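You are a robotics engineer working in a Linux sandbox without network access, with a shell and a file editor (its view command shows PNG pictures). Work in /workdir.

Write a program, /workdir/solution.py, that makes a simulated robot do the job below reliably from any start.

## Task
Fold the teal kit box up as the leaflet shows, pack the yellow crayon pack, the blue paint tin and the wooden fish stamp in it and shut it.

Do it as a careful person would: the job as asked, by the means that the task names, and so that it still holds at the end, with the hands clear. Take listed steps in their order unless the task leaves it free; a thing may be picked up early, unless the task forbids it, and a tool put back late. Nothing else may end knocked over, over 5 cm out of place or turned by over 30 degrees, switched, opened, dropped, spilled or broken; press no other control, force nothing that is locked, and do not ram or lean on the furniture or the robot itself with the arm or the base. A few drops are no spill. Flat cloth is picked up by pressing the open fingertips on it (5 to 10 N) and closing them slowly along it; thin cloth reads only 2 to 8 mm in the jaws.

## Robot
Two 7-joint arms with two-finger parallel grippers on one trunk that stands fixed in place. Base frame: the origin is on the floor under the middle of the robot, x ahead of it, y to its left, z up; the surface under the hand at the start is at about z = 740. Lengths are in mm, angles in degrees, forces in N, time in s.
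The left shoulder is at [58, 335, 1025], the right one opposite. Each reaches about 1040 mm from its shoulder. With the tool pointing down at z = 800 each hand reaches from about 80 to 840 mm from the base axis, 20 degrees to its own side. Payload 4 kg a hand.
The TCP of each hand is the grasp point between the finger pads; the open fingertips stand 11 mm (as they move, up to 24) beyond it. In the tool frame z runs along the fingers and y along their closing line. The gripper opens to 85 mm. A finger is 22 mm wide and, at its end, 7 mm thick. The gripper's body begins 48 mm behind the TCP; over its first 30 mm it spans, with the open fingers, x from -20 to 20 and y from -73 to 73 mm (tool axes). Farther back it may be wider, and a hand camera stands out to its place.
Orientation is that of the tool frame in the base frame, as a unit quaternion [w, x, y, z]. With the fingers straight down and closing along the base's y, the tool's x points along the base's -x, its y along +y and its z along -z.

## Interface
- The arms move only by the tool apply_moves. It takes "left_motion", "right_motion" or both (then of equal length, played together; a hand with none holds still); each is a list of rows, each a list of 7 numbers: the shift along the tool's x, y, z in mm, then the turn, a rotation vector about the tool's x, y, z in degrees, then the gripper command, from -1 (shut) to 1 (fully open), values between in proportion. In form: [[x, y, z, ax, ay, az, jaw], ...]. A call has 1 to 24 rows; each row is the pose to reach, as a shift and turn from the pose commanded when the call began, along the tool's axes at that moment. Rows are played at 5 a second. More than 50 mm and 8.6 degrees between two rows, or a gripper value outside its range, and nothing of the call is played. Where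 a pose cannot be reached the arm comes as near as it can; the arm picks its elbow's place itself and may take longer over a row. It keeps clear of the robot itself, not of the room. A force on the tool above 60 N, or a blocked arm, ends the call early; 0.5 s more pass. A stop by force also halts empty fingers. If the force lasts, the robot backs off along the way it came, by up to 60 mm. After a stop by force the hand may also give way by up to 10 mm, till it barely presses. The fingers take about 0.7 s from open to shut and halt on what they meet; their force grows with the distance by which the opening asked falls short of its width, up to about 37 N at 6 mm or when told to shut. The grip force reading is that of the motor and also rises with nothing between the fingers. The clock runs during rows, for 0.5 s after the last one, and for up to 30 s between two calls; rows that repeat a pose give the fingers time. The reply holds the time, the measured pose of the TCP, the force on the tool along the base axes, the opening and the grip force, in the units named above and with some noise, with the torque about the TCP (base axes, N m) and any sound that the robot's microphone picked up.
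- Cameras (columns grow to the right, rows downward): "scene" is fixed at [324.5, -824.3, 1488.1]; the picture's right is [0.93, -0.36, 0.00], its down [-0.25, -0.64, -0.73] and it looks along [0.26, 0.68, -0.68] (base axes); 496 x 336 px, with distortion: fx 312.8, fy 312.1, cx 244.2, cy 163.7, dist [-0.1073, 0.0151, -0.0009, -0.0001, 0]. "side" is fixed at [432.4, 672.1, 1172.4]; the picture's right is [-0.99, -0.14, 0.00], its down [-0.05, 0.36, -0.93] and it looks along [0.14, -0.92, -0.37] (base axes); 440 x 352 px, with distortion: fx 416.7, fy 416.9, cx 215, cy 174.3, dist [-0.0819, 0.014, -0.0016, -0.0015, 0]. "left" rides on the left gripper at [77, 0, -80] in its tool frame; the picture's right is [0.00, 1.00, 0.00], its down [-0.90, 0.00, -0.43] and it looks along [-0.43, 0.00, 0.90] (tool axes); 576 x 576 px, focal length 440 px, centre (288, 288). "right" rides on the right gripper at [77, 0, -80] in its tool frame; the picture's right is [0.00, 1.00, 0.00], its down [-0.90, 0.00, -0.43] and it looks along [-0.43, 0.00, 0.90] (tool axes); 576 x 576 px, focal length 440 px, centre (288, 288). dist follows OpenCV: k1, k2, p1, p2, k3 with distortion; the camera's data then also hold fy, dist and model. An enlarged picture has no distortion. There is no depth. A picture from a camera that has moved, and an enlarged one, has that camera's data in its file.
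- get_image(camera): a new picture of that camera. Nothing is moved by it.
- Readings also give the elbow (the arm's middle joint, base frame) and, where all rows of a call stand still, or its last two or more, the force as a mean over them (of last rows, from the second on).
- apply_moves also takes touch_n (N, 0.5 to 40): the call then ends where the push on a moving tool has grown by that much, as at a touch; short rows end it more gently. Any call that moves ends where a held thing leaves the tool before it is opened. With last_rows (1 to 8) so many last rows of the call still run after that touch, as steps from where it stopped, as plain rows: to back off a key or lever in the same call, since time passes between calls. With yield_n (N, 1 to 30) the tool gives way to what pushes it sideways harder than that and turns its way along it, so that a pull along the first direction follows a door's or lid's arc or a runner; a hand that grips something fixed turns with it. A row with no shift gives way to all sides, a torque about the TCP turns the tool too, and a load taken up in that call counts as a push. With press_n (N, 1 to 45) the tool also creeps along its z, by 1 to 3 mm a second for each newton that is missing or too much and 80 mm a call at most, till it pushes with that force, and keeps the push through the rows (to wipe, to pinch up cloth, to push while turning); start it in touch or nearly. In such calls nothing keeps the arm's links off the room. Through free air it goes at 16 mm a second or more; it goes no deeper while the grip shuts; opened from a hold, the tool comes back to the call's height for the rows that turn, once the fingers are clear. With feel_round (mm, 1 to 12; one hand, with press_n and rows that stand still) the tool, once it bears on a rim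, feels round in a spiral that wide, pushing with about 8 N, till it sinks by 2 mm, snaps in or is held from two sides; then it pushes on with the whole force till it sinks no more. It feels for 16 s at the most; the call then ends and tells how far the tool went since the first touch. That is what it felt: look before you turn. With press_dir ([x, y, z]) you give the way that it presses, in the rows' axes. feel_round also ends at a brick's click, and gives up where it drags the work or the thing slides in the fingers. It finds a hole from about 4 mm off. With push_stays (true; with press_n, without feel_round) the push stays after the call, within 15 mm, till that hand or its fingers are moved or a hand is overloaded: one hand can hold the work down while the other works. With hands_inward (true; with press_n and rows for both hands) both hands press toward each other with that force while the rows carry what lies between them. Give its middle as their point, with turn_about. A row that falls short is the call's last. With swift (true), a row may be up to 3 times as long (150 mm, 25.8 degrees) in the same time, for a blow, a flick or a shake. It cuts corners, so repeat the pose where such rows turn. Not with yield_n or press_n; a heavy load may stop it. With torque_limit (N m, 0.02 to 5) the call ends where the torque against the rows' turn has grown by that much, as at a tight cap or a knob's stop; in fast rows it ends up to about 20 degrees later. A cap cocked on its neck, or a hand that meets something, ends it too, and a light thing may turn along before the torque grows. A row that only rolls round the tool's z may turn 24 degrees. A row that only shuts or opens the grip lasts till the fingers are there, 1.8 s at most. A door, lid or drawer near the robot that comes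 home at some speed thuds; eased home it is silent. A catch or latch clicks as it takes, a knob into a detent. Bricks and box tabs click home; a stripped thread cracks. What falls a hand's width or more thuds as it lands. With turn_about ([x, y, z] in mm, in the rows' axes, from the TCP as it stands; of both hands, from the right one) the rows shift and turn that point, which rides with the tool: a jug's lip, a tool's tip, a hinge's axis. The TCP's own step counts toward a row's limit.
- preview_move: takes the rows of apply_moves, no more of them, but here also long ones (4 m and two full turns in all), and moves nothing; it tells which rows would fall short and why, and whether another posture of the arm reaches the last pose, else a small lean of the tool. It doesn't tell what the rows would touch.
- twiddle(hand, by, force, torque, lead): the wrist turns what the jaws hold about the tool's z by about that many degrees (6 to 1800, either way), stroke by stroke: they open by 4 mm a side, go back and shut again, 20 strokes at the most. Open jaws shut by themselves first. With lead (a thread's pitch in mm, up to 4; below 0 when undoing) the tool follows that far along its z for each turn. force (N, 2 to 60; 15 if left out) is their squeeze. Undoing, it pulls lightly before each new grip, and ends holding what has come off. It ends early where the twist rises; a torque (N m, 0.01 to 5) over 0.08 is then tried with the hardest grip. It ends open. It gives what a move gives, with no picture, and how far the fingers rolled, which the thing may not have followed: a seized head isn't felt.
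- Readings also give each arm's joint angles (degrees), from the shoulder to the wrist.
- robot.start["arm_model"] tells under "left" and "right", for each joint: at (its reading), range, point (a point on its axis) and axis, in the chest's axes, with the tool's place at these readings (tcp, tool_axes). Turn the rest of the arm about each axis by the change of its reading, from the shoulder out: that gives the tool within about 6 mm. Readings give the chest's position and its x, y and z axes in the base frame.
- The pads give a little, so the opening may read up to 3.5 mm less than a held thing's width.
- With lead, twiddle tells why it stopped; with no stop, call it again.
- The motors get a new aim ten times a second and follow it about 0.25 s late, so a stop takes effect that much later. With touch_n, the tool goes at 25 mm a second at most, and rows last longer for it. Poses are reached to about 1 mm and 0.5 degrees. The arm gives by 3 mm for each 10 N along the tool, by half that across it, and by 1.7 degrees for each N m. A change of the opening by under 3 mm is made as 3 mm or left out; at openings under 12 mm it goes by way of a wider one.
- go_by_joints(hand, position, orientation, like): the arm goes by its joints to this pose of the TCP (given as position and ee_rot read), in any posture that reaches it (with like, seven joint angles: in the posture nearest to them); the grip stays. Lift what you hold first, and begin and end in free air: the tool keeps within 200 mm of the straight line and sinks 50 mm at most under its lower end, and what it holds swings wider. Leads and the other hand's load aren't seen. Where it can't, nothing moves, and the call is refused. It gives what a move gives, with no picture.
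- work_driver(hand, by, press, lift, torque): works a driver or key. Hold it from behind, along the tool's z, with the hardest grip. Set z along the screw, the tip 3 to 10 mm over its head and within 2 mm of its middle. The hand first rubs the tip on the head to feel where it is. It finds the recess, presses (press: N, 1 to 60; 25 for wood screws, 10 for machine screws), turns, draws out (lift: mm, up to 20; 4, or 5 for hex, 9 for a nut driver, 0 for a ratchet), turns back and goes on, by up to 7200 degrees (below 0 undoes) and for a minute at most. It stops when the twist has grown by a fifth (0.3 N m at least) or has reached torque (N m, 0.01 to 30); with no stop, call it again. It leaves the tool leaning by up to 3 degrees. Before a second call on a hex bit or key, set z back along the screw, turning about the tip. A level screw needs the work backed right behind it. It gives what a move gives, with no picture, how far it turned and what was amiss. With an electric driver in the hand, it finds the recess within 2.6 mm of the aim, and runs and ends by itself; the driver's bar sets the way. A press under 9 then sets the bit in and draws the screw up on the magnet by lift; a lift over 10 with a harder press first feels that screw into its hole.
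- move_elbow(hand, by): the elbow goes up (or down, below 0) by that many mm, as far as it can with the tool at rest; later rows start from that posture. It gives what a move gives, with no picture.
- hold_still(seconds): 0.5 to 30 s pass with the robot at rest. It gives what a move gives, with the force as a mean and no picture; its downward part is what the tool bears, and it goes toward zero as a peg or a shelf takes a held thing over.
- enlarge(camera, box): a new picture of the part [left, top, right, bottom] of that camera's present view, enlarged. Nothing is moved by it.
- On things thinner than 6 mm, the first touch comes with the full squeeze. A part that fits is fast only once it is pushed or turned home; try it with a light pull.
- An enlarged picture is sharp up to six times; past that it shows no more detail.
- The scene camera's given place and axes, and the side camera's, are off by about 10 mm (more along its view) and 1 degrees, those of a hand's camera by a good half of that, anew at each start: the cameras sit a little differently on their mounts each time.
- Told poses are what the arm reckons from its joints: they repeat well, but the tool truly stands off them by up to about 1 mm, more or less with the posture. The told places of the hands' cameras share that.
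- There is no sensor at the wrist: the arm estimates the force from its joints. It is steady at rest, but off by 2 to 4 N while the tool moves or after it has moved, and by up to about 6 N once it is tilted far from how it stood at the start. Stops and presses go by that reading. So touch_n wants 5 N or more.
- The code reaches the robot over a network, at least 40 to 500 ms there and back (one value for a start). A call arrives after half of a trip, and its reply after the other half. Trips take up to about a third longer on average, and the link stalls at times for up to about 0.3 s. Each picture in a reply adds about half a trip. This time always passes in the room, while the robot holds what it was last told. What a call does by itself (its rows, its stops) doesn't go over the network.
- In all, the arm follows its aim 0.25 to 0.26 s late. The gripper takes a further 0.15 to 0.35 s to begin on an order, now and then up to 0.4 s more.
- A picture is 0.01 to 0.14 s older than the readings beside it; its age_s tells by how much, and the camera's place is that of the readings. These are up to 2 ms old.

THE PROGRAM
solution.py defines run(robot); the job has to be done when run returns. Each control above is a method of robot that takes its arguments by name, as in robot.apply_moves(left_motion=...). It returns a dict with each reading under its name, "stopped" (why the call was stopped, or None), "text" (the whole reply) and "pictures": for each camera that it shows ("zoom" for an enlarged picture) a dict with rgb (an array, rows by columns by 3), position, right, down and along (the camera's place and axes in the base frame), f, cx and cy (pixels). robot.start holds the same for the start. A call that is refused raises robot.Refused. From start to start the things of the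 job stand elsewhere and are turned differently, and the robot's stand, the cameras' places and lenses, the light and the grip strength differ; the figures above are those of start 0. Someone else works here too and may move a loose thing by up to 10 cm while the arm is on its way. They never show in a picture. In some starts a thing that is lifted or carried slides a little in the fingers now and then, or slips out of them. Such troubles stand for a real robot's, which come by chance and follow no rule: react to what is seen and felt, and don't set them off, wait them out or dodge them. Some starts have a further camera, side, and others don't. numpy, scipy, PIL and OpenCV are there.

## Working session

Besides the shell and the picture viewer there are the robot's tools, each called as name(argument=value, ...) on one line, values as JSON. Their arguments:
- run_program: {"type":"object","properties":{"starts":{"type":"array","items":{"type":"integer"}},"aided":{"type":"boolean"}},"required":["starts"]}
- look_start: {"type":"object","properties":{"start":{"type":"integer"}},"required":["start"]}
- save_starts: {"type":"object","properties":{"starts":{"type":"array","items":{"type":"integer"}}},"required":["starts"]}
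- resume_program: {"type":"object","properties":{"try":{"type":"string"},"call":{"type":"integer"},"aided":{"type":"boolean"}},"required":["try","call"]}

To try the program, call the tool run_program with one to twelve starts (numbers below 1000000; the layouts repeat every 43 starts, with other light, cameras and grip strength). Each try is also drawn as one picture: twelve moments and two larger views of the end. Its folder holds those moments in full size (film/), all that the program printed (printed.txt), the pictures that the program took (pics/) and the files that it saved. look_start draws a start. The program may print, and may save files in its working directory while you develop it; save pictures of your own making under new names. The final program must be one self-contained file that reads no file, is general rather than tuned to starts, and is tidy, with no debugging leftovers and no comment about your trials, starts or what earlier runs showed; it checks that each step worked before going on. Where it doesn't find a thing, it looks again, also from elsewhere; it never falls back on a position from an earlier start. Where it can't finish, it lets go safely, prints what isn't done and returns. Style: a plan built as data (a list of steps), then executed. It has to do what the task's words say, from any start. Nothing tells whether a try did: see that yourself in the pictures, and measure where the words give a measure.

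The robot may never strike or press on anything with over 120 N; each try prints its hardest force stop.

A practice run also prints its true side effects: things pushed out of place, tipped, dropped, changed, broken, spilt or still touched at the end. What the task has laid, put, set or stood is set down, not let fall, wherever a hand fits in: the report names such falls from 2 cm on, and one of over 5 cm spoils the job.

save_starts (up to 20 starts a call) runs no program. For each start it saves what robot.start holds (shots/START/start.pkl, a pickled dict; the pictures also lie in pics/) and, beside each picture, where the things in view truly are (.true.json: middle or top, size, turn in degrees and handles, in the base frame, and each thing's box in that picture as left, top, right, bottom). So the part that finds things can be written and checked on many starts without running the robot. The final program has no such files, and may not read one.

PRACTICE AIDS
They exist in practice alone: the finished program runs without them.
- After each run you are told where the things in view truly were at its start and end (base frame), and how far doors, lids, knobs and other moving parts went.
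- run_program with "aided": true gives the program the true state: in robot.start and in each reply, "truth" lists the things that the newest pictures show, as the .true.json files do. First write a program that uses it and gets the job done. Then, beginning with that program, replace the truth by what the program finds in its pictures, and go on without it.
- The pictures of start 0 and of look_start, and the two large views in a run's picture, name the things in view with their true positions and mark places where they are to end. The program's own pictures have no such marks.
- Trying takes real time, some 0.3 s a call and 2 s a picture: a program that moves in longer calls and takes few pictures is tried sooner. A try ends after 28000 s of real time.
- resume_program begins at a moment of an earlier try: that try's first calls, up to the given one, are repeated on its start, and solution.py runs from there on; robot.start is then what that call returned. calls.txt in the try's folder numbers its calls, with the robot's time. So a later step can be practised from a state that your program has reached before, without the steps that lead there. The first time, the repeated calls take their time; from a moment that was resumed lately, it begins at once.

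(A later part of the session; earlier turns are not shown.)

run_program(starts=[0,1,13,22,37], aided=true)

```text
start 0: the program ran to its end; ended at 782 s after 315 calls; force stops 0; side effects: none; picture: runs/048_start0/film.png
truly, at the start (base frame, mm): teal kit box middle [666.0, -200.0, 741.0], turned 168.0 degrees; yellow crayon pack middle [717.0, 111.0, 757.0], turned -96.0 degrees; teal kit box inside top [666.0, -202.0, 743.0], turned 168.0 degrees; blue paint tin middle [632.0, 120.0, 757.0], turned -96.0 degrees; wooden fish stamp middle [550.0, 129.0, 758.0], turned -96.0 degrees; teal kit box right back ear middle [525.0, -296.0, 741.0], turned to 0.0 degrees (shut 90.0, open 0.0); teal kit box right side middle [551.0, -176.0, 741.0], turned to 0.0 degrees (shut 90.0, open 0.0); teal kit box right lid wing middle [510.0, -417.0, 741.0], turned to 0.0 degrees (shut 90.0, open 0.0); teal kit box back wall middle [641.0, -321.0, 741.0], turned to -0.0 degrees (shut 90.0, open 0.0); goods board middle [632.0, 120.0, 744.0], turned -96.0 degrees; teal kit box right front ear middle [576.0, -56.0, 741.0], turned to -0.0 degrees (shut 90.0, open 0.0); teal kit box lid middle [616.0, -436.0, 741.0], turned to 0.0 degrees (shut 90.0, open 0.0); teal kit box front wall middle [692.0, -80.0, 741.0], turned to -0.0 degrees (shut 90.0, open 0.0); teal kit box left back ear middle [756.0, -345.0, 741.0], turned to 0.0 degrees (shut 90.0, open 0.0); teal kit box wall top middle [698.0, -51.0, 741.0], turned to -0.0 degrees (shut 90.0, open 0.0); teal kit box left side middle [782.0, -225.0, 741.0], turned to 0.0 degrees (shut 90.0, open 0.0)
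truly, at the end (base frame, mm): teal kit box middle [573.0, -103.0, 742.0], turned -179.0 degrees; yellow crayon pack middle [717.0, 111.0, 757.0], turned -96.0 degrees; teal kit box inside top [573.0, -104.0, 743.0], turned -179.0 degrees; blue paint tin middle [632.0, 120.0, 757.0], turned -96.0 degrees; wooden fish stamp middle [550.0, 129.0, 758.0], turned -96.0 degrees; teal kit box wall top middle [571.0, -9.0, 795.0], turned to 82.0 degrees (shut 90.0, open 0.0); teal kit box inner wall middle [572.0, -13.0, 769.0], turned to 97.2 degrees (shut 90.0, open 0.0); teal kit box front wall middle [571.0, -6.0, 768.0], turned to 89.5 degrees (shut 90.0, open 0.0); teal kit box left front ear middle [634.0, -8.0, 769.0], turned to 89.6 degrees (shut 90.0, open 0.0); teal kit box right front ear middle [509.0, -10.0, 768.0], turned to 89.6 degrees (shut 90.0, open 0.0); teal kit box left side middle [665.0, -101.0, 768.0], turned to 88.8 degrees (shut 90.0, open 0.0); teal kit box right side middle [482.0, -104.0, 768.0], turned to 90.4 degrees (shut 90.0, open 0.0); goods board middle [632.0, 120.0, 744.0], turned -96.0 degrees; teal kit box left back ear middle [637.0, -193.0, 769.0], turned to 93.7 degrees (shut 90.0, open 0.0); teal kit box right back ear middle [512.0, -196.0, 768.0], turned to 92.7 degrees (shut 90.0, open 0.0); teal kit box back wall middle [575.0, -226.0, 742.0], turned to -0.0 degrees (shut 90.0, open 0.0)
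truly, parts that move: teal kit box right back ear turns from 90 (shut) to 0 (open) degrees: 0 at the start, -66.7 to 160.9 on the way, 92.7 at the end; teal kit box right side turns from 90 (shut) to 0 (open) degrees: 0 at the start, 0 to 157.4 on the way, 90.4 at the end; teal kit box right lid wing turns from 90 (shut) to 0 (open) degrees: 0 at the start, 0 to 0.4 on the way, 0.4 at the end; teal kit box back wall turns from 90 (shut) to 0 (open) degrees: -0 at the start, -0.1 to 0.3 on the way, -0 at the end; teal kit box right front ear turns from 90 (shut) to 0 (open) degrees: -0 at the start, -66.8 to 161.8 on the way, 89.6 at the end; teal kit box lid turns from 90 (shut) to 0 (open) degrees: 0 at the start, -0.3 to 0.1 on the way, 0 at the end; teal kit box front wall turns from 90 (shut) to 0 (open) degrees: -0 at the start, -0 to 90.6 on the way, 89.5 at the end; teal kit box left back ear turns from 90 (shut) to 0 (open) degrees: 0 at the start, -41 to 162.2 on the way, 93.7 at the end
112] t=266 fold the far side up x1 ok | share 0.84 [ 561.9 -194.    -1. ] err[ 0.9 -1. ] 0.0 est: nS=90 fS=87 | nBE=-34 nS=90 nFE=-34 fBE=-18 fS=86 fFE=-18 box[-0.9  1. ] -0.0
[136] t=333 turn the back ears in x1 ok | share 0.75 [ 562.2 -194.5   -1. ] err[ 1.2 -0.5] 0.0 est: nS=84 fS=81 | nBE=93 nS=84 nFE=-34 fBE=94 fS=80 fFE=-18 box[-1.2  0.5] -0.0
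[159] t=397 turn the front ears in x1 ok | share 0.83 [ 562.3 -194.9   -1. ] err[ 1.3 -0.9] 0.0 est: nS=84 fS=78 | nBE=93 nS=84 nFE=94 fBE=94 fS=78 fFE=94 box[-1.3  0.9] -0.0
    [195] 494 lock_front:867>roll_front:855  l:[ 0.8 94.2  9.9] F[-2.8  6.9  2.5] g13 h1=82 h2=98 box[ 0.7 -1. ] -1.0 TEXT['heard: click, click']
[203] t=509 roll the front wall in and lock its tabs x1 ok | share 0.91 [ 564.3 -197.5   -1.6] err[ 2.3 -1.5] 0.4 est:  | nBE=93 nS=90 nFE=90 h0=90 fBE=94 h1=82 fS=89 h2=97 fFE=90 box[-2.3  1.5] -0.4
[215] t=532 slide the lid within reach x1 ok | share 0.88 [ 565.5 -100.1    0.3] err[ 2.5 -2.1] 0.3 est:  | nBE=93 nS=90 nFE=90 h0=90 fBE=94 h1=82 fS=89 h2=97 fFE=90 box[-2.5  2.1] -0.3
    [272] 690 fold:749>hold:561  l:[   2.5 -232.7    4.6] F[-1.9  2.   3.8] g0  box[-1.   0.2] 0.2 TEXT['stopped in row 3 (left hand): the arm was blocked (hand on something outside); the commanded pose is now the measured one']
fold the lid's wings and flap up: the move was stopped: stopped in row 3 (left hand): the arm was blocked (hand on something outside); the commanded pose is now the measured one
    [289] 726 fold:749>hold:561  l:[   2.2 -232.6    4.9] F[-2.5  1.5  3.8] g0  box[-1.3 -0.1] 0.1 TEXT['stopped in row 2 (left hand): the arm was blocked (hand on something outside); the commanded pose is now the measured one']
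fold the lid's wings and flap up: the move was stopped: stopped in row 2 (left hand): the arm was blocked (hand on something outside); the commanded pose is now the measured one
    [306] 765 fold:749>hold:561  l:[   4.  -232.     4.8] F[-2.5  1.7  3.4] g0  box[-0.4 -0.3] -0.0 TEXT['stopped in row 3 (left hand): the arm was blocked (hand on something outside); the commanded pose is now the measured one']
fold the lid's wings and flap up: the move was stopped: stopped in row 3 (left hand): the arm was blocked (hand on something outside); the commanded pose is now the measured one
[315] t=780 fold the lid's wings and flap up x4 FAILED | share 0.86 [ 574.9 -104.6    1.1] err[ 1.9 -1.7] 0.1 est: fW=86 nW=-0 | nBE=93 nS=90 nFE=90 h0=90 fBE=94 h1=82 fS=89 FL=88 fW=84 h2=97 fFE=90 box[-1.9  1.7] -0.1

start 1: the program ran to its end; ended at 629 s after 295 calls; force stops 0; side effects: none; picture: runs/048_start1/film.png
truly, at the start (base frame, mm): teal kit box middle [589.0, -253.0, 741.0], turned -166.0 degrees; yellow crayon pack middle [706.0, 66.0, 757.0], turned -93.0 degrees; teal kit box inside top [589.0, -255.0, 743.0], turned -166.0 degrees; blue paint tin middle [621.0, 70.0, 757.0], turned -93.0 degrees; wooden fish stamp middle [539.0, 74.0, 758.0], turned -93.0 degrees; teal kit box right side middle [474.0, -282.0, 741.0], turned to -0.0 degrees (shut 90.0, open 0.0); teal kit box right front ear middle [445.0, -163.0, 741.0], turned to -0.0 degrees (shut 90.0, open 0.0); teal kit box front wall middle [559.0, -134.0, 741.0], turned to -0.0 degrees (shut 90.0, open 0.0); teal kit box right back ear middle [504.0, -401.0, 741.0], turned to 0.0 degrees (shut 90.0, open 0.0); teal kit box wall top middle [552.0, -105.0, 741.0], turned to -0.0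 degrees (shut 90.0, open 0.0); teal kit box back wall middle [619.0, -373.0, 741.0], turned to -0.0 degrees (shut 90.0, open 0.0); teal kit box inner wall middle [545.0, -76.0, 741.0], turned to -0.0 degrees (shut 90.0, open 0.0); teal kit box left side middle [704.0, -225.0, 741.0], turned to 0.0 degrees (shut 90.0, open 0.0); teal kit box left front ear middle [674.0, -106.0, 741.0], turned to -0.0 degrees (shut 90.0, open 0.0); goods board middle [621.0, 70.0, 744.0], turned -93.0 degrees; teal kit box left back ear middle [733.0, -343.0, 741.0], turned to 0.0 degrees (shut 90.0, open 0.0)
truly, at the end (base frame, mm): teal kit box middle [571.0, -146.0, 742.0], turned -180.0 degrees; yellow crayon pack middle [706.0, 66.0, 757.0], turned -93.0 degrees; teal kit box inside top [571.0, -148.0, 743.0], turned -180.0 degrees; blue paint tin middle [621.0, 70.0, 757.0], turned -93.0 degrees; wooden fish stamp middle [539.0, 74.0, 758.0], turned -93.0 degrees; teal kit box wall top middle [571.0, -53.0, 795.0], turned to 81.5 degrees (shut 90.0, open 0.0); teal kit box inner wall middle [571.0, -57.0, 769.0], turned to 97.7 degrees (shut 90.0, open 0.0); teal kit box front wall middle [571.0, -49.0, 768.0], turned to 89.5 degrees (shut 90.0, open 0.0); teal kit box left front ear middle [633.0, -53.0, 769.0], turned to 89.6 degrees (shut 90.0, open 0.0); teal kit box right front ear middle [509.0, -53.0, 768.0], turned to 89.6 degrees (shut 90.0, open 0.0); teal kit box left side middle [663.0, -146.0, 768.0], turned to 89.0 degrees (shut 90.0, open 0.0); goods board middle [621.0, 70.0, 744.0], turned -93.0 degrees; teal kit box right side middle [480.0, -146.0, 768.0], turned to 90.8 degrees (shut 90.0, open 0.0); teal kit box left back ear middle [633.0, -238.0,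 769.0], turned to 92.5 degrees (shut 90.0, open 0.0); teal kit box right back ear middle [509.0, -238.0, 768.0], turned to 93.4 degrees (shut 90.0, open 0.0); teal kit box back wall middle [571.0, -270.0, 742.0], turned to -0.0 degrees (shut 90.0, open 0.0)
truly, parts that move: teal kit box right side turns from 90 (shut) to 0 (open) degrees: -0 at the start, -0 to 158.5 on the way, 90.8 at the end; teal kit box right front ear turns from 90 (shut) to 0 (open) degrees: -0 at the start, -70.2 to 159.4 on the way, 89.6 at the end; teal kit box front wall turns from 90 (shut) to 0 (open) degrees: -0 at the start, -0 to 90.6 on the way, 89.5 at the end; teal kit box right back ear turns from 90 (shut) to 0 (open) degrees: 0 at the start, -70.1 to 162.3 on the way, 93.4 at the end; teal kit box wall top turns from 90 (shut) to 0 (open) degrees: -0 at the start, -0 to 97.5 on the way, 81.5 at the end; teal kit box back wall turns from 90 (shut) to 0 (open) degrees: -0 at the start, -0.1 to 0.2 on the way, -0 at the end; teal kit box inner wall turns from 90 (shut) to 0 (open) degrees: -0 at the start, -1.6 to 110 on the way, 97.7 at the end; teal kit box left side turns from 90 (shut) to 0 (open) degrees: 0 at the start, 0 to 155.2 on the way, 89 at the end
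 the front ears in x1 ok | share 0.79 [ 562.8 -245.4   -1.1] err[ 0.8 -0.4] -0.1 est: nS=85 fS=79 | nS=85 nFE=92 nBE=94 fS=79 fFE=94 fBE=93 box[-0.8  0.4] 0.1
    [208] 468 lock_front:867>roll_front:855  l:[ 4.  94.8  9.7] F[1.3 4.8 2. ] g14 h1=81 h2=99 box[-2.6 -0.4] 0.2 TEXT['heard: click, click']
[216] t=482 roll the front wall in and lock its tabs x2 ok | share 0.87 [ 563.1 -246.5   -1.2] err[ 2.1 -0.4] -0.2 est:  | nS=91 nFE=90 h0=90 nBE=93 h1=81 h2=98 fS=89 fFE=90 fBE=93 box[-2.1  0.4] 0.2
[228] t=501 slide the lid within reach x1 ok | share 0.88 [ 565.3 -135.3   -0.4] err[1.3 0.7] -0.4 est:  | nS=91 nFE=90 h0=90 nBE=93 h1=82 h2=98 fS=89 fFE=90 fBE=93 box[-1.3 -0.7] 0.4
    [236] 522 fold:749>hold:561  l:[   2.7 -232.3    6. ] F[-0.4  1.4  1.6] g0  box[-0.3 -2.7] 0.4 TEXT['stopped in row 3 (left hand): the arm was blocked (hand on something outside); the commanded pose is now the measured one']
fold the lid's wings and flap up: the move was stopped: stopped in row 3 (left hand): the arm was blocked (hand on something outside); the commanded pose is now the measured one
    [253] 553 fold:749>hold:561  l:[   1.2 -232.4    6.3] F[0.8 0.3 2.7] g0  box[ 0.2 -2.6] 0.3 TEXT['stopped in row 3 (left hand): the arm was blocked (hand on something outside); the commanded pose is now the measured one']
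fold the lid's wings and flap up: the move was stopped: stopped in row 3 (left hand): the arm was blocked (hand on something outside); the commanded pose is now the measured one
    [270] 584 fold:749>hold:561  l:[   3.2 -231.9    6.4] F[0.3 1.1 1.7] g0  box[ 0.1 -2.4] 0.1 TEXT['stopped in row 2 (left hand): the arm was blocked (hand on something outside); the commanded pose is now the measured one']
fold the lid's wings and flap up: the move was stopped: stopped in row 2 (left hand): the arm was blocked (hand on something outside); the commanded pose is now the measured one
    [286] 616 fold:749>hold:561  l:[   2.8 -233.5    6.7] F[0.4 2.5 2. ] g0  box[ 0.2 -2.6] 0.0 TEXT['stopped in row 3 (left hand): the arm was blocked (hand on something outside); the commanded pose is now the measured one']
fold the lid's wings and flap up: the move was stopped: stopped in row 3 (left hand): the arm was blocked (hand on something outside); the commanded pose is now the measured one
[295] t=628 fold the lid's wings and flap up x4 FAILED | share 0.87 [ 572.5 -146.5    0.1] err[ 1.5 -0.5] 0.1 est:  | nS=91 nFE=90 h0=90 nBE=93 h1=82 h2=98 fS=89 fFE=90 fBE=92 box[-1.5  0.5] -0.1

start 13: the program ran to its end; ended at 514 s after 247 calls; force stops 0; side effects: none; picture: runs/048_start13/film.png
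truly, at the start (base frame, mm): teal kit box middle [559.0, -250.0, 741.0], turned -167.0 degrees; yellow crayon pack middle [622.0, 91.0, 757.0], turned -73.0 degrees; teal kit box inside top [560.0, -252.0, 743.0], turned -167.0 degrees; blue paint tin middle [540.0, 65.0, 757.0], turned -73.0 degrees; wooden fish stamp middle [461.0, 41.0, 758.0], turned -73.0 degrees; teal kit box right side middle [444.0, -276.0, 741.0], turned to 0.0 degrees (shut 90.0, open 0.0); teal kit box right front ear middle [417.0, -156.0, 741.0], turned to -0.0 degrees (shut 90.0, open 0.0); teal kit box front wall middle [532.0, -130.0, 741.0], turned to -0.0 degrees (shut 90.0, open 0.0); teal kit box right back ear middle [471.0, -395.0, 741.0], turned to 0.0 degrees (shut 90.0, open 0.0); teal kit box wall top middle [526.0, -101.0, 741.0], turned to -0.0 degrees (shut 90.0, open 0.0); teal kit box back wall middle [586.0, -370.0, 741.0], turned to -0.0 degrees (shut 90.0, open 0.0); teal kit box inner wall middle [519.0, -72.0, 741.0], turned to -0.0 degrees (shut 90.0, open 0.0); teal kit box left side middle [675.0, -224.0, 741.0], turned to 0.0 degrees (shut 90.0, open 0.0); teal kit box left front ear middle [648.0, -105.0, 741.0], turned to -0.0 degrees (shut 90.0, open 0.0); goods board middle [540.0, 65.0, 744.0], turned -73.0 degrees; teal kit box left back ear middle [701.0, -344.0, 741.0], turned to 0.0 degrees (shut 90.0, open 0.0)
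truly, at the end (base frame, mm): teal kit box middle [497.0, -181.0, 742.0], turned -180.0 degrees; yellow crayon pack middle [622.0, 91.0, 757.0], turned -73.0 degrees; teal kit box inside top [497.0, -182.0, 743.0], turned -180.0 degrees; blue paint tin middle [540.0, 65.0, 757.0], turned -73.0 degrees; wooden fish stamp middle [461.0, 41.0, 758.0], turned -73.0 degrees; teal kit box wall top middle [497.0, -87.0, 795.0], turned to 81.1 degrees (shut 90.0, open 0.0); teal kit box inner wall middle [497.0, -91.0, 769.0], turned to 98.0 degrees (shut 90.0, open 0.0); teal kit box front wall middle [497.0, -84.0, 768.0], turned to 89.5 degrees (shut 90.0, open 0.0); teal kit box left front ear middle [560.0, -87.0, 769.0], turned to 89.6 degrees (shut 90.0, open 0.0); teal kit box right front ear middle [435.0, -87.0, 768.0], turned to 89.6 degrees (shut 90.0, open 0.0); goods board middle [540.0, 65.0, 744.0], turned -73.0 degrees; teal kit box right side middle [406.0, -181.0, 768.0], turned to 90.3 degrees (shut 90.0, open 0.0); teal kit box left side middle [589.0, -180.0, 768.0], turned to 88.9 degrees (shut 90.0, open 0.0); teal kit box left back ear middle [560.0, -272.0, 769.0], turned to 92.6 degrees (shut 90.0, open 0.0); teal kit box right back ear middle [435.0, -272.0, 768.0], turned to 92.6 degrees (shut 90.0, open 0.0); teal kit box back wall middle [497.0, -304.0, 742.0], turned to -0.0 degrees (shut 90.0, open 0.0)
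truly, parts that move: teal kit box right side turns from 90 (shut) to 0 (open) degrees: 0 at the start, 0 to 157.9 on the way, 90.3 at the end; teal kit box right front ear turns from 90 (shut) to 0 (open) degrees: -0 at the start, -68.4 to 162.4 on the way, 89.6 at the end; teal kit box front wall turns from 90 (shut) to 0 (open) degrees: -0 at the start, -0 to 90.6 on the way, 89.5 at the end; teal kit box right back ear turns from 90 (shut) to 0 (open) degrees: 0 at the start, -68.3 to 161.4 on the way, 92.6 at the end; teal kit box wall top turns from 90 (shut) to 0 (open) degrees: -0 at the start, -0 to 97.9 on the way, 81.1 at the end; teal kit box back wall turns from 90 (shut) to 0 (open) degrees: -0 at the start, -0.1 to 0.3 on the way, -0 at the end; teal kit box inner wall turns from 90 (shut) to 0 (open) degrees: -0 at the start, -1.6 to 109.4 on the way, 98 at the end; teal kit box left side turns from 90 (shut) to 0 (open) degrees: 0 at the start, 0 to 156.8 on the way, 88.9 at the end
 ears in x1 ok | share 0.78 [ 487.9 -280.4   -1.2] err[-0.1 -1.4] -0.2 est: nS=84 fS=82 | nS=83 nFE=93 nBE=93 fS=82 fFE=92 fBE=93 box[0.1 1.4] 0.2
    [160] 357 lock_front:867>roll_front:855  l:[ 2.3 95.   8.7] F[0.  8.1 2.7] g14 h1=81 h2=99 box[ 0.1 -0.6] -0.8 TEXT['heard: click, click']
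[168] t=370 roll the front wall in and lock its tabs x1 ok | share 0.85 [ 489.5 -281.5   -1.7] err[ 1.5 -0.4] 0.3 est:  | nS=90 nFE=90 h0=90 nBE=93 h1=81 h2=98 fS=89 fFE=90 fBE=93 box[-1.5  0.4] -0.3
[180] t=389 slide the lid within reach x1 ok | share 0.90 [ 491.4 -170.    -0.4] err[ 1.4 -1. ] -0.4 est:  | nS=90 nFE=90 h0=90 nBE=93 h1=81 h2=98 fS=89 fFE=90 fBE=93 box[-1.4  1. ] 0.4
    [188] 408 fold:749>hold:561  l:[   2.2 -233.4    6.3] F[ 0.3  1.9 -1.7] g0  box[ 0.6 -2. ] 0.4 TEXT['stopped in row 3 (left hand): the arm was blocked (hand on something outside); the commanded pose is now the measured one']
fold the lid's wings and flap up: the move was stopped: stopped in row 3 (left hand): the arm was blocked (hand on something outside); the commanded pose is now the measured one
    [205] 440 fold:749>hold:561  l:[   4.5 -233.6    6.3] F[-0.5  2.3 -0.2] g0  box[ 0.3 -2.2] 0.3 TEXT['stopped in row 3 (left hand): the arm was blocked (hand on something outside); the commanded pose is now the measured one']
fold the lid's wings and flap up: the move was stopped: stopped in row 3 (left hand): the arm was blocked (hand on something outside); the commanded pose is now the measured one
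    [222] 470 fold:749>hold:561  l:[   2.3 -233.     6.2] F[-0.   2.5  0.3] g0  box[ 0.8 -2.3] 0.2 TEXT['stopped in row 3 (left hand): the arm was blocked (hand on something outside); the commanded pose is now the measured one']
fold the lid's wings and flap up: the move was stopped: stopped in row 3 (left hand): the arm was blocked (hand on something outside); the commanded pose is now the measured one
    [238] 500 fold:749>hold:561  l:[   1.5 -233.4    6.1] F[-2.3  2.8 -0.7] g0  box[ 0.9 -1.2] 0.1 TEXT['stopped in row 3 (left hand): the arm was blocked (hand on something outside); the commanded pose is now the measured one']
fold the lid's wings and flap up: the move was stopped: stopped in row 3 (left hand): the arm was blocked (hand on something outside); the commanded pose is now the measured one
[247] t=513 fold the lid's wings and flap up x4 FAILED | share 0.88 [ 498.2 -181.6   -0.1] err[ 1.2 -0.6] -0.1 est:  | nS=90 nFE=90 h0=90 nBE=93 h1=81 h2=98 fS=89 fFE=90 fBE=93 box[-1.2  0.6] 0.1

start 22: the program ran to its end; ended at 911 s after 358 calls; force stops 0; side effects: none; picture: runs/048_start22/film.png
truly, at the start (base frame, mm): teal kit box middle [602.0, -109.0, 741.0], turned 148.0 degrees; yellow crayon pack middle [680.0, 230.0, 757.0], turned -82.0 degrees; teal kit box inside top [601.0, -110.0, 743.0], turned 148.0 degrees; blue paint tin middle [596.0, 217.0, 757.0], turned -82.0 degrees; wooden fish stamp middle [513.0, 205.0, 758.0], turned -82.0 degrees; teal kit box right back ear middle [436.0, -149.0, 741.0], turned to 0.0 degrees (shut 90.0, open 0.0); goods board middle [596.0, 217.0, 744.0], turned -82.0 degrees; teal kit box right side middle [502.0, -45.0, 741.0], turned to 0.0 degrees (shut 90.0, open 0.0); teal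 kit box back wall middle [536.0, -213.0, 741.0], turned to -0.0 degrees (shut 90.0, open 0.0); teal kit box right lid wing middle [379.0, -258.0, 741.0], turned to 0.0 degrees (shut 90.0, open 0.0); teal kit box lid middle [473.0, -312.0, 741.0], turned to -0.0 degrees (shut 90.0, open 0.0); teal kit box right front ear middle [567.0, 58.0, 741.0], turned to -0.0 degrees (shut 90.0, open 0.0); teal kit box left back ear middle [636.0, -275.0, 741.0], turned to 0.0 degrees (shut 90.0, open 0.0); teal kit box left lid wing middle [562.0, -373.0, 741.0], turned to 0.0 degrees (shut 90.0, open 0.0); teal kit box lid flap middle [412.0, -408.0, 741.0], turned to 0.0 degrees (shut 90.0, open 0.0); teal kit box left side middle [701.0, -172.0, 741.0], turned to -0.0 degrees (shut 90.0, open 0.0)
truly, at the end (base frame, mm): teal kit box middle [520.0, -114.0, 741.0], turned 179.0 degrees; yellow crayon pack middle [494.0, -92.0, 752.0], turned 178.0 degrees; teal kit box inside top [520.0, -116.0, 743.0], turned 179.0 degrees; blue paint tin middle [522.0, -167.0, 752.0], turned 178.0 degrees; wooden fish stamp middle [576.0, -93.0, 753.0], turned -91.0 degrees; teal kit box wall top middle [522.0, -21.0, 795.0], turned to 80.6 degrees (shut 90.0, open 0.0); teal kit box lid middle [520.0, -119.0, 791.0], turned to 91.6 degrees (shut 90.0, open 0.0); teal kit box inner wall middle [522.0, -25.0, 770.0], turned to 98.5 degrees (shut 90.0, open 0.0); teal kit box front wall middle [522.0, -18.0, 768.0], turned to 89.5 degrees (shut 90.0, open 0.0); teal kit box lid flap middle [522.0, -28.0, 766.0], turned to 88.7 degrees (shut 90.0, open 0.0); teal kit box right front ear middle [460.0, -20.0, 768.0], turned to 89.6 degrees (shut 90.0, open 0.0); teal kit box left front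 ear middle [585.0, -22.0, 768.0], turned to 89.6 degrees (shut 90.0, open 0.0); teal kit box right lid wing middle [432.0, -114.0, 770.0], turned to 88.1 degrees (shut 90.0, open 0.0); teal kit box left lid wing middle [608.0, -118.0, 770.0], turned to 88.0 degrees (shut 90.0, open 0.0); teal kit box right side middle [429.0, -112.0, 768.0], turned to 89.9 degrees (shut 90.0, open 0.0); teal kit box left side middle [612.0, -116.0, 768.0], turned to 89.5 degrees (shut 90.0, open 0.0)
truly, parts that move: teal kit box right back ear turns from 90 (shut) to 0 (open) degrees: 0 at the start, -68 to 160 on the way, 92.4 at the end; teal kit box right side turns from 90 (shut) to 0 (open) degrees: 0 at the start, 0 to 157.8 on the way, 89.9 at the end; teal kit box back wall turns from 90 (shut) to 0 (open) degrees: -0 at the start, -0.1 to 90.5 on the way, 90.3 at the end; teal kit box right lid wing turns from 90 (shut) to 0 (open) degrees: 0 at the start, -0.2 to 147.3 on the way, 88.1 at the end; teal kit box lid turns from 90 (shut) to 0 (open) degrees: -0 at the start, -5.1 to 91.6 on the way, 91.6 at the end; teal kit box right front ear turns from 90 (shut) to 0 (open) degrees: -0 at the start, -68.1 to 160.6 on the way, 89.6 at the end; teal kit box left back ear turns from 90 (shut) to 0 (open) degrees: 0 at the start, -49.4 to 159.5 on the way, 91.6 at the end; teal kit box left lid wing turns from 90 (shut) to 0 (open) degrees: 0 at the start, 0 to 145.1 on the way, 88 at the end
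E=93 nS=83 nFE=-34 fBE=92 fS=79 fFE=-22 box[-0.4  1.1] 0.2
[126] t=294 turn the front ears in x1 ok | share 0.79 [ 514.1 -113.3   -1.2] err[ 0.1 -1.3] -0.2 est: nS=83 fS=80 | nBE=93 nS=83 nFE=94 fBE=92 fS=79 fFE=92 box[-0.1  1.3] 0.2
    [163] 384 lock_front:867>roll_front:855  l:[ 0.5 95.7 10.5] F[-0.7  6.1  4.1] g14 h1=80 h2=100 box[-0.1  0.3] 0.2 TEXT['heard: click, click']
[171] t=398 roll the front wall in and lock its tabs x1 ok | share 0.90 [ 514.6 -114.    -1.4] err[ 0.7 -1. ] -0.4 est:  | nBE=93 nS=90 nFE=90 fBE=92 fS=89 h0=90 h1=80 h2=99 fFE=90 box[-0.7  1. ] 0.4
[177] t=403 slide the lid within reach x1 ok | share 0.86 [ 514.4 -114.3   -1.4] err[ 0.4 -1.3] -0.4 est:  | nBE=93 nS=90 nFE=90 fBE=92 fS=89 h0=90 h1=80 h2=99 fFE=90 box[-0.4  1.3] 0.4
    [185] 421 fold:749>hold:561  l:[   0.8 -232.2    5.1] F[0.  2.9 3.9] g0  box[ 0.6 -0.7] 0.4 TEXT['stopped in row 2 (left hand): the arm was blocked (hand on something outside); the commanded pose is now the measured one']
fold the lid's wings and flap up: the move was stopped: stopped in row 2 (left hand): the arm was blocked (hand on something outside); the commanded pose is now the measured one
[243] t=557 fold the lid's wings and flap up x2 ok | share 0.88 [ 520.1 -116.1   -1.2] err[ 1.1 -1.1] -0.2 est: fW=86 nW=86 | nBE=92 nS=90 nW=85 nFE=90 fBE=92 fW=84 FL=88 fS=89 h0=90 h1=80 h2=99 fFE=90 box[-1.1  1.1] 0.2
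[264] t=609 raise the back wall x1 ok | share 0.87 [ 520.3 -118.3   -1. ] err[ 0.3 -1.3] 0.0 est: BW=32 LID=-1 | nBE=92 nS=90 BW=32 nW=85 LID=-3 nFE=90 fBE=92 fW=84 FL=88 fS=89 h0=90 h1=80 h2=99 fFE=90 box[-0.3  1.3] -0.0
[286] t=657 pack the crayon pack x1 ok | share 0.87 [ 520.4 -118.3   -1. ] err[ 0.4 -1.3] 0.0 est: BW=31 LID=1 | nBE=92 nS=90 BW=32 nW=85 LID=-3 nFE=90 fBE=92 fW=84 FL=88 fS=89 h0=90 h1=80 h2=99 fFE=90 box[-0.4  1.3] -0.0
[308] t=704 pack the paint tin x1 ok | share 0.86 [ 520.9 -118.4   -0.9] err[ 0.9 -1.4] 0.1 est: BW=29 LID=4 | nBE=92 nS=90 BW=32 nW=85 LID=-3 nFE=90 fBE=92 fW=84 FL=88 fS=89 h0=90 h1=80 h2=99 fFE=90 box[-0.9  1.4] -0.1
[330] t=750 pack the fish stamp x1 ok | share 0.85 [ 520.8 -118.4   -1. ] err[ 0.8 -1.4] 0.0 est: BW=28 LID=5 | nBE=92 nS=90 BW=32 nW=85 LID=-3 nFE=90 fBE=92 fW=84 FL=88 fS=89 h0=90 h1=80 h2=99 fFE=90 box[-0.8  1.4] -0.0
[358] t=910 shut the lid x1 ok | share 0.55 [ 520.2 -115.6   -1.2] err[ 0.2 -1.6] -0.2 est: BW=97 LID=87 | nBE=92 nS=90 BW=90 nW=88 LID=92 nFE=90 fBE=92 fW=88 FL=89 fS=90 h0=90 h1=81 h2=98 fFE=90 box[-0.2  1.6] 0.2
ALL DONE

start 37: the program ran to its end; ended at 641 s after 325 calls; force stops 0; side effects: none; picture: runs/048_start37/film.png
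truly, at the start (base frame, mm): teal kit box middle [645.0, -107.0, 741.0], turned 174.0 degrees; yellow crayon pack middle [761.0, 280.0, 757.0], turned -83.0 degrees; teal kit box inside top [645.0, -109.0, 743.0], turned 174.0 degrees; blue paint tin middle [677.0, 270.0, 757.0], turned -83.0 degrees; wooden fish stamp middle [594.0, 260.0, 758.0], turned -83.0 degrees; teal kit box right side middle [528.0, -95.0, 741.0], turned to 0.0 degrees (shut 90.0, open 0.0); teal kit box right back ear middle [515.0, -217.0, 741.0], turned to 0.0 degrees (shut 90.0, open 0.0); teal kit box right front ear middle [541.0, 27.0, 741.0], turned to -0.0 degrees (shut 90.0, open 0.0); goods board middle [677.0, 270.0, 744.0], turned -83.0 degrees; teal kit box back wall middle [632.0, -230.0, 741.0], turned to -0.0 degrees (shut 90.0, open 0.0); teal kit box right lid wing middle [512.0, -339.0, 741.0], turned to 0.0 degrees (shut 90.0, open 0.0); teal kit box front wall middle [658.0, 15.0, 741.0], turned to -0.0 degrees (shut 90.0, open 0.0); teal kit box inner wall middle [664.0, 74.0, 741.0], turned to -0.0 degrees (shut 90.0, open 0.0); teal kit box wall top middle [661.0, 45.0, 741.0], turned to -0.0 degrees (shut 90.0, open 0.0); teal kit box lid middle [619.0, -347.0, 741.0], turned to 0.0 degrees (shut 90.0, open 0.0)
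truly, at the end (base frame, mm): teal kit box middle [565.0, -115.0, 742.0], turned 179.0 degrees; yellow crayon pack middle [761.0, 280.0, 757.0], turned -83.0 degrees; teal kit box inside top [565.0, -117.0, 743.0], turned 179.0 degrees; blue paint tin middle [677.0, 270.0, 757.0], turned -83.0 degrees; wooden fish stamp middle [594.0, 260.0, 758.0], turned -83.0 degrees; teal kit box wall top middle [567.0, -22.0, 795.0], turned to 79.4 degrees (shut 90.0, open 0.0); teal kit box inner wall middle [567.0, -25.0, 770.0], turned to 99.7 degrees (shut 90.0, open 0.0); teal kit box front wall middle [567.0, -18.0, 768.0], turned to 89.6 degrees (shut 90.0, open 0.0); teal kit box left front ear middle [630.0, -23.0, 769.0], turned to 89.6 degrees (shut 90.0, open 0.0); teal kit box right front ear middle [505.0, -21.0, 768.0], turned to 89.6 degrees (shut 90.0, open 0.0); teal kit box left side middle [657.0, -117.0, 768.0], turned to 88.8 degrees (shut 90.0, open 0.0); teal kit box right side middle [474.0, -113.0, 768.0], turned to 90.1 degrees (shut 90.0, open 0.0); teal kit box left back ear middle [626.0, -209.0, 769.0], turned to 91.0 degrees (shut 90.0, open 0.0); teal kit box right back ear middle [501.0, -206.0, 768.0], turned to 92.2 degrees (shut 90.0, open 0.0); goods board middle [677.0, 270.0, 744.0], turned -83.0 degrees; teal kit box back wall middle [563.0, -238.0, 742.0], turned to -0.0 degrees (shut 90.0, open 0.0)
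truly, parts that move: teal kit box right side turns from 90 (shut) to 0 (open) degrees: 0 at the start, 0 to 158 on the way, 90.1 at the end; teal kit box right back ear turns from 90 (shut) to 0 (open) degrees: 0 at the start, -68.7 to 159.3 on the way, 92.2 at the end; teal kit box right front ear turns from 90 (shut) to 0 (open) degrees: -0 at the start, -68.7 to 162.3 on the way, 89.6 at the end; teal kit box back wall turns from 90 (shut) to 0 (open) degrees: -0 at the start, -0.1 to 0.3 on the way, -0 at the end; teal kit box right lid wing turns from 90 (shut) to 0 (open) degrees: 0 at the start, 0 to 0.2 on the way, 0.2 at the end; teal kit box front wall turns from 90 (shut) to 0 (open) degrees: -0 at the start, -0 to 90.5 on the way, 89.6 at the end; teal kit box inner wall turns from 90 (shut) to 0 (open) degrees: -0 at the start, -1.1 to 110.3 on the way, 99.7 at the end; teal kit box wall top turns from 90 (shut) to 0 (open) degrees: -0 at the start, -0 to 96.9 on the way, 79.4 at the end
urn the front ears in x1 ok | share 0.71 [ 560.3 -109.4   -1.2] err[ 1.4 -3.3] -0.2 est: nS=83 fS=79 | nS=83 nBE=92 nFE=93 fBE=91 fFE=93 fS=79 box[-1.4  3.3] 0.2
    [243] 510 lock_front:867>roll_front:855  l:[ 1.1 94.   8.8] F[0.2 2.3 1.7] g13  box[-1.1  2.2] 0.1 TEXT['heard: click, click']
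[251] t=524 roll the front wall in and lock its tabs x3 ok | share 0.83 [ 560.5 -110.3   -1.3] err[ 1.6 -3.3] -0.3 est:  | nS=90 nBE=92 nFE=90 h0=90 h2=100 h1=79 fBE=91 fFE=90 fS=89 box[-1.6  3.3] 0.3
[257] t=528 slide the lid within reach x1 ok | share 0.83 [ 560.6 -110.5   -1.3] err[ 1.7 -3.5] -0.3 est:  | nS=90 nBE=92 nFE=90 h0=90 h2=100 h1=79 fBE=91 fFE=90 fS=89 box[-1.7  3.5] 0.3
    [265] 544 fold:749>hold:561  l:[   2.8 -231.8    5.3] F[-0.   1.4  0.8] g0  box[0.3 1.5] 0.3 TEXT['stopped in row 2 (left hand): the arm was blocked (hand on something outside); the commanded pose is now the measured one']
fold the lid's wings and flap up: the move was stopped: stopped in row 2 (left hand): the arm was blocked (hand on something outside); the commanded pose is now the measured one
    [282] 574 fold:749>hold:561  l:[   2.3 -232.6    5.2] F[-0.3  1.1  2.4] g0  box[-0.9  1.2] 0.2 TEXT['stopped in row 2 (left hand): the arm was blocked (hand on something outside); the commanded pose is now the measured one']
fold the lid's wings and flap up: the move was stopped: stopped in row 2 (left hand): the arm was blocked (hand on something outside); the commanded pose is now the measured one
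    [299] 602 fold:749>hold:561  l:[   3.2 -232.3    5.1] F[-1.6 -0.   1.2] g0  box[0.5 0.4] 0.1 TEXT['stopped in row 2 (left hand): the arm was blocked (hand on something outside); the commanded pose is now the measured one']
fold the lid's wings and flap up: the move was stopped: stopped in row 2 (left hand): the arm was blocked (hand on something outside); the commanded pose is now the measured one
    [316] 629 fold:749>hold:561  l:[   2.4 -232.9    5.1] F[-2.   0.6  2.6] g0  box[0.1 2. ] 0.2 TEXT['stopped in row 2 (left hand): the arm was blocked (hand on something outside); the commanded pose is now the measured one']
fold the lid's wings and flap up: the move was stopped: stopped in row 2 (left hand): the arm was blocked (hand on something outside); the commanded pose is now the measured one
[325] t=640 fold the lid's wings and flap up x4 FAILED | share 0.77 [ 565.8 -117.1   -1.1] err[ 0.9 -2.1] -0.1 est:  | nS=90 nBE=92 nFE=90 h0=90 h2=100 h1=79 fBE=91 fFE=90 fS=89 box[-0.9  2.1] 0.1
```

View /workdir/runs/048_start22/film.png

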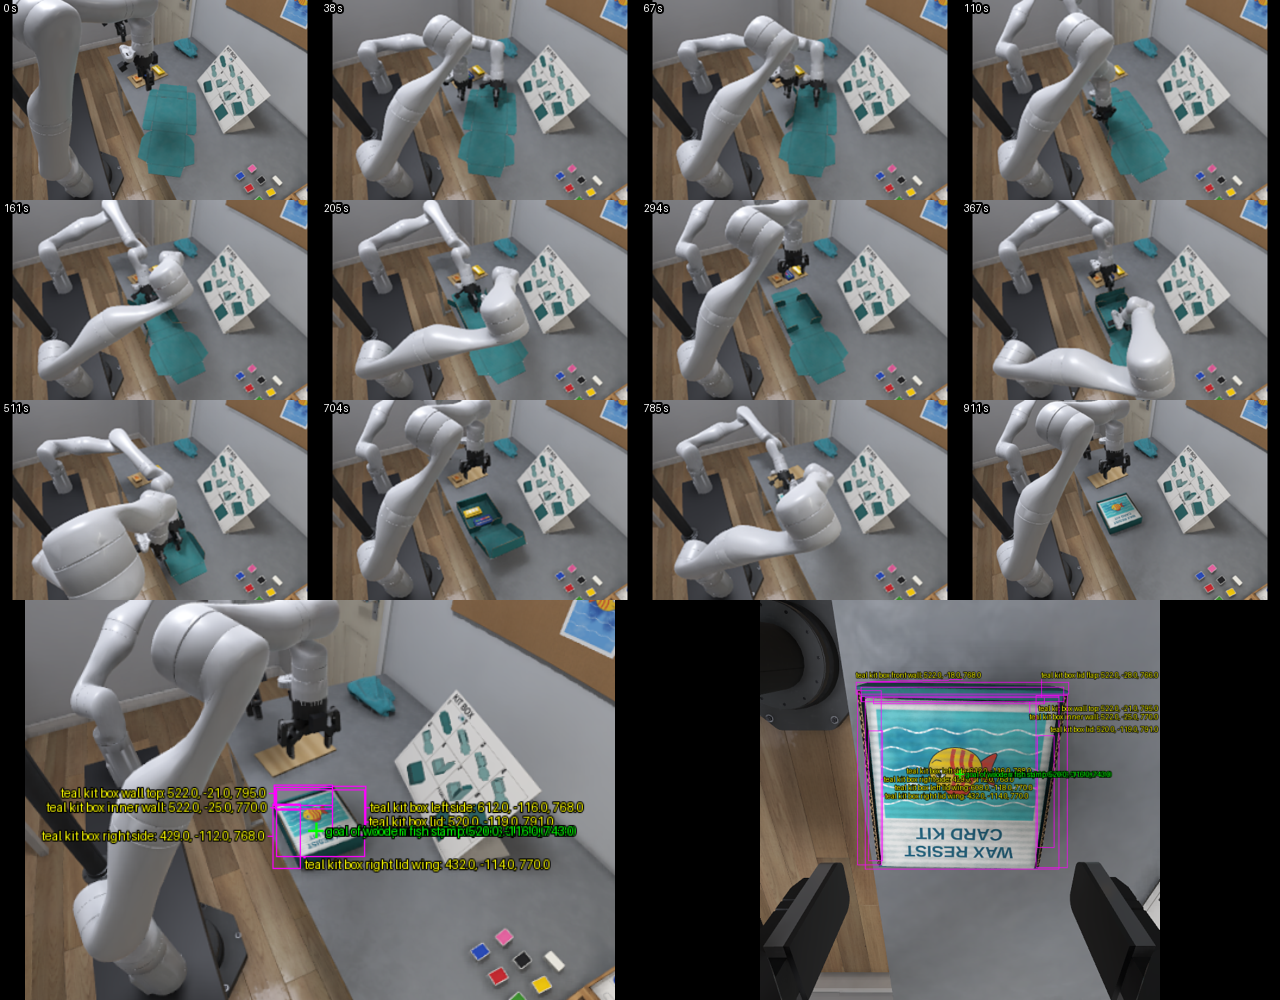

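```bash
cd /workdir; for s in 0 1 13 22 37; do echo "-- $s"; grep -E "^\[[0-9]+\] t=" runs/048_start$s/printed.txt | cut -d'|' -f1 | grep -v "x1 ok" | tr '\n' ';'; echo; done; sed -n '/wings and flap up #1/,/wings and flap up #2/p' runs/048_start0/moves.txt | grep -v "pic \|fit " | cut -c1-170 | sed -n '2,22p'; sed -n '/wings and flap up #1/,/wings and flap up #2/p' runs/048_start13/moves.txt | cut -c1-150 | sed -n '4,9p'
```

```text
-- 0
[62] t=148 fold the near side up x3 ok ;[315] t=780 fold the lid's wings and flap up x4 FAILED ;
-- 1
[216] t=482 roll the front wall in and lock its tabs x2 ok ;[295] t=628 fold the lid's wings and flap up x4 FAILED ;
-- 13
[247] t=513 fold the lid's wings and flap up x4 FAILED ;
-- 22
[243] t=557 fold the lid's wings and flap up x2 ok ;
-- 37
[251] t=524 roll the front wall in and lock its tabs x3 ok ;[325] t=640 fold the lid's wings and flap up x4 FAILED ;
[216] 538 fold:749>hold:554>stand:581>approach:484  r:[ -62.5 -294.6  212.3] F[-0.2  0.   1.7] g85  box[-2.5  2.1] -0.3
[217] 541 fold:749>hold:554>stand:581>approach:484  l:[  -0.2 -229.3  118.8] F[-1.1  0.9  0.4] g0  box[-2.5  2.1] -0.3
[218] 543 fold:749>hold:555>descend:545  l:[   0.7 -231.4   50.8] F[-1.4  1.2  1.4] g0  box[-2.5  2.1] -0.3
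[219] 545 fold:749>hold:555>descend:547  l:[   0.1 -229.1   13.5] F[-3.2  2.4  1.7] g0  box[-2.5  2.1] -0.3
[220] 548 fold:749>hold:557  l:[   2.1 -231.4    3.2] F[-7.   7.4 23. ] g0  box[-0.5  0.1] -0.3
[221] 549 fold:749>hold:561  l:[   2.1 -231.4    3.2] F[-4.7  4.1 27.6] g0  box[-0.5  0.1] -0.3
[222] 551 fold:749>hold:561  l:[   2.2 -231.4    3.2] F[-4.6  3.6 32.8] g0  box[-0.5  0.1] -0.3
[223] 552 fold:749>hold:561  l:[   2.2 -231.3    3.2] F[-4.4  3.6 35.5] g0  box[-0.5  0.1] -0.3
[225] 555 fold:751>bend:728>butt:703>descend:545  r:[ 148.8 -251.3   65.4] F[ 0.7 -2.   1.4] g0  box[-0.5  0.1] -0.3
[226] 559 fold:751>bend:728>butt:703>descend:547  r:[ 149.5 -253.2    6.4] F[ 0.4 -1.6  2.2] g0  box[-0.5  0.1] -0.3
[227] 560 fold:751>bend:728>butt:704  r:[ 150.7 -253.5   -0.1] F[-1.4 -0.7  7.9] g0  box[-0.5  0.1] -0.3
[228] 563 fold:751>bend:728>butt:707  r:[ 141.2 -252.9    0.5] F[19.1 -0.8  5.1] g0  box[-0.5  0.1] -0.3
[229] 565 fold:751>bend:729  r:[ 138.3 -254.2    4.8] F[21.4 -2.5  1.9] g0 fW=6 box[-1.5 -0.9] -0.3
[230] 569 fold:751>bend:732  r:[ 129.2 -252.7   45.4] F[-0.9 -1.6  2.2] g0 fW=22 box[ 3.7 -0.9] -0.3
[231] 572 fold:751>bend:736  r:[ 150.  -252.9    2.3] F[0.2 0.3 2.3] g0  box[ 3.7 -0.9] -0.3
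[232] 576 fold:751>bend:738  r:[  72.3 -252.6   22.2] F[4.5 0.7 4.9] g0 fW=144 box[ 3.7 -0.9] -0.3
[233] 581 fold:751>bend:739>wait:496  l:[   4.8 -232.3    2.9] F[-8.1  4.9 36.7] g0 r:[  72.  -252.6   21.9] F[4.  0.9 4.8] g0  box[ 3.7 -0.9] -0.3
[234] 584 fold:751>bend:741  r:[ 120.4 -252.5   85.2] F[ 0.1 -1.5 -0.4] g0 fW=84 box[ 3.7 -0.9] -0.3
[235] 587 fold:751>bend:728>butt:703>descend:545  r:[-149.4 -252.4   62.9] F[ 0.4 -0.7  1.9] g0  box[ 3.7 -0.9] -0.3
[236] 591 fold:751>bend:728>butt:703>descend:547  r:[-148.8 -252.1    6. ] F[ 0.8 -0.7  1.6] g0  box[ 3.7 -0.9] -0.3
[237] 593 fold:751>bend:728>butt:704  r:[-148.7 -251.7   -3.5] F[ 1.4 -1.7  2.7] g0  box[ 3.7 -0.9] -0.3
[183] 400 fold:749>hold:555>descend:545  l:[  -1.1 -230.3   48.6] F[ 0.7  2.4 -1.6] g0  box[-1.4  1. ] 0.4
[184] 402 fold:749>hold:555>descend:547  l:[  -0.4 -229.9   13.9] F[ 0.4  1.8 -0.6] g0  box[-1.4  1. ] 0.4
[185] 404 fold:749>hold:557  l:[   1.6 -232.9    4.6] F[-4.3  8.3 16.6] g0  box[ 0.6 -2. ] 0.4
[186] 405 fold:749>hold:561  l:[   1.6 -232.9    4.6] F[-0.3  2.9 19.1] g0  box[ 0.6 -2. ] 0.4
[187] 406 fold:749>hold:561  l:[   1.6 -232.8    4.6] F[-2.3  4.1 24.6] g0  box[ 0.6 -2. ] 0.4
[188] 408 fold:749>hold:561  l:[   2.2 -233.4    6.3] F[ 0.3  1.9 -1.7] g0  box[ 0.6 -2. ] 0.4 TEXT['stopped in row 3 (left hand): the arm was blocked
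```

```bash
cd /workdir; sed -n '/wings and flap up #1/,/wings and flap up #2/p' runs/048_start0/moves.txt | grep -v "pic \|fit " | cut -c1-150 | sed -n '23,26p'; echo; sed -n '1,/slide the blank/p' runs/048_start0/moves.txt | grep -E "butt:707|bend:729|bend:732|bend:738|hold:561" | cut -c1-150; echo; for s in 1 37; do echo "-- $s"; sed -n '/lock its tabs #1/,/slide the lid/p' runs/048_start$s/moves.txt | grep -E "==|butt:707|raise_front:8[0-9]*  " | cut -c1-160 | head -14; done
```

```text
[238] 596 fold:751>bend:728>butt:707  r:[-137.7 -253.2    0.3] F[-14.6  -2.2   4.5] g0  box[ 5.7 -0.9] -0.3
[239] 597 fold:751>bend:729  r:[-135.3 -253.5    0.2] F[-16.1  -1.8   6.8] g0  box[ 7.7 -0.9] -0.3
[240] 602 fold:751>bend:732  r:[-128.6 -252.6   45.4] F[ 1.5 -0.4  2.6] g0  box[0.7 0.1] 0.7
[241] 604 fold:751>bend:736  r:[-149.  -252.4    1.7] F[ 0.2 -2.4  0.2] g0  box[0.7 0.1] 0.7

[17] 35 fold:749>hold:561  l:[26.6 21.7  4.6] F[-2.9  0.7 27.6] g0  box[-0.6 -0.3] -0.2
[18] 37 fold:749>hold:561  l:[26.7 21.8  4.5] F[-4.8  1.9 33.8] g0  box[-0.6 -0.3] -0.2
[19] 39 fold:749>hold:561  l:[27.3 21.7  6.1] F[-2.7  3.   4.1] g0  box[-0.6 -0.3] -0.2 TEXT['stopped in row 2 (left hand): the arm was blocked (hand 
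[30] 67 fold:749>hold:561  l:[25.7 23.2  4.8] F[-3.1 -1.2 29. ] g0  box[-0.3 -0.4] -0.1
[31] 69 fold:749>hold:561  l:[25.8 23.2  4.8] F[-6.5  0.8 35.5] g0  box[-0.3 -0.4] -0.1
[32] 71 fold:749>hold:561  l:[26.8 22.8  6. ] F[-3.8  0.7  5.2] g0  box[-0.3 -0.4] -0.1 TEXT['stopped in row 2 (left hand): the arm was blocked (hand 
[43] 98 fold:749>hold:561  l:[26.3 21.1  4.8] F[-4.2  1.9 28. ] g0  box[0.3 0. ] -0.0
[44] 100 fold:749>hold:561  l:[26.4 21.1  4.8] F[-2.   0.6 33.2] g0  box[0.3 0. ] -0.0
[45] 101 fold:749>hold:561  l:[26.4 21.1  4.7] F[-4.   2.6 36.7] g0  box[0.3 0. ] -0.0
[50] 114 fold:751>bend:728>butt:707  r:[-154.5    1.6    0.1] F[-18.9  -4.2  12. ] g0  box[1.3 0.2] -0.0
[51] 116 fold:751>bend:729  r:[-151.3    1.5   -0.1] F[-17.1  -2.3   3.9] g0  box[ 4.4 -0.1] -0.0
[52] 120 fold:751>bend:732  r:[-137.7    0.7   52.3] F[ 0.6 -0.1  1.4] g0 nS=21 box[1.7 0.3] -0.0
[54] 128 fold:751>bend:738  r:[-67.1   1.2  24.6] F[-14.2  -7.3  21. ] g0 nBE=-25 nS=147 nFE=-25 box[0.7 0.1] -0.0

-- 1
== roll the front wall in and lock its tabs #1
[151] 336 lock_front:868>raise_front:822>butt:707  l:[  3.3 191.7   3.5] F[0.7 9.3 9. ] g32  box[-0.8  0.4] 0.1
[152] 342 lock_front:868>raise_front:823  l:[ 0.9 64.5 95.9] F[ 0.4 -1.   0.2] g30 h1=7 h2=-2 box[-0.8  0.4] 0.1
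[153] 344 lock_front:868>raise_front:825  l:[  0.7  60.4 129.1] F[ 1. -1. -1.] g30  box[-0.8  0.4] 0.1
[159] 356 lock_front:868>raise_front:822>butt:707  l:[  1.7 191.1   3.6] F[-0.1  6.9  6.6] g31  box[-0.8  0.4] 0.1
[160] 362 lock_front:868>raise_front:823  l:[-0.6 65.5 97.5] F[1.4 0.6 0.2] g30 h0=89 h1=20 h2=7 box[-0.8  0.4] 0.1
[161] 364 lock_front:868>raise_front:825  l:[ -0.2  62.1 129.7] F[ 1.2  0.  -1.4] g30 h0=43 h1=11 h2=1 box[-0.8  0.4] 0.1
== roll the front wall in and lock its tabs #2
== slide the lid within reach #1
-- 37
== roll the front wall in and lock its tabs #1
[151] 314 lock_front:868>raise_front:822>butt:707  l:[  1.3 194.7   3.2] F[-3.5 12.8  9.7] g32  box[-1.4  3.3] 0.2
[152] 319 lock_front:868>raise_front:823  l:[-0.  63.3 96. ] F[-0.6  0.3  0.6] g30 h1=9 box[-1.4  3.3] 0.2
[153] 321 lock_front:868>raise_front:825  l:[ -0.2  60.  128.7] F[-1.3 -0.6  0. ] g30  box[-1.4  3.3] 0.2
[159] 332 lock_front:868>raise_front:822>butt:707  l:[  1.1 193.3   3.6] F[-3.  10.1  8. ] g31  box[-1.4  3.3] 0.2
[160] 337 lock_front:868>raise_front:823  l:[-1.  65.4 97.7] F[0.7 0.7 0.4] g30 h0=88 h2=8 h1=24 box[-1.4  3.3] 0.2
[161] 339 lock_front:868>raise_front:825  l:[ -0.4  61.6 128.7] F[ 0.3 -0.1 -1. ] g30 h0=43 h2=2 h1=13 box[-1.4  3.3] 0.2
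== roll the front wall in and lock its tabs #2
== roll the front wall in and lock its tabs #3
== slide the lid within reach #1
```

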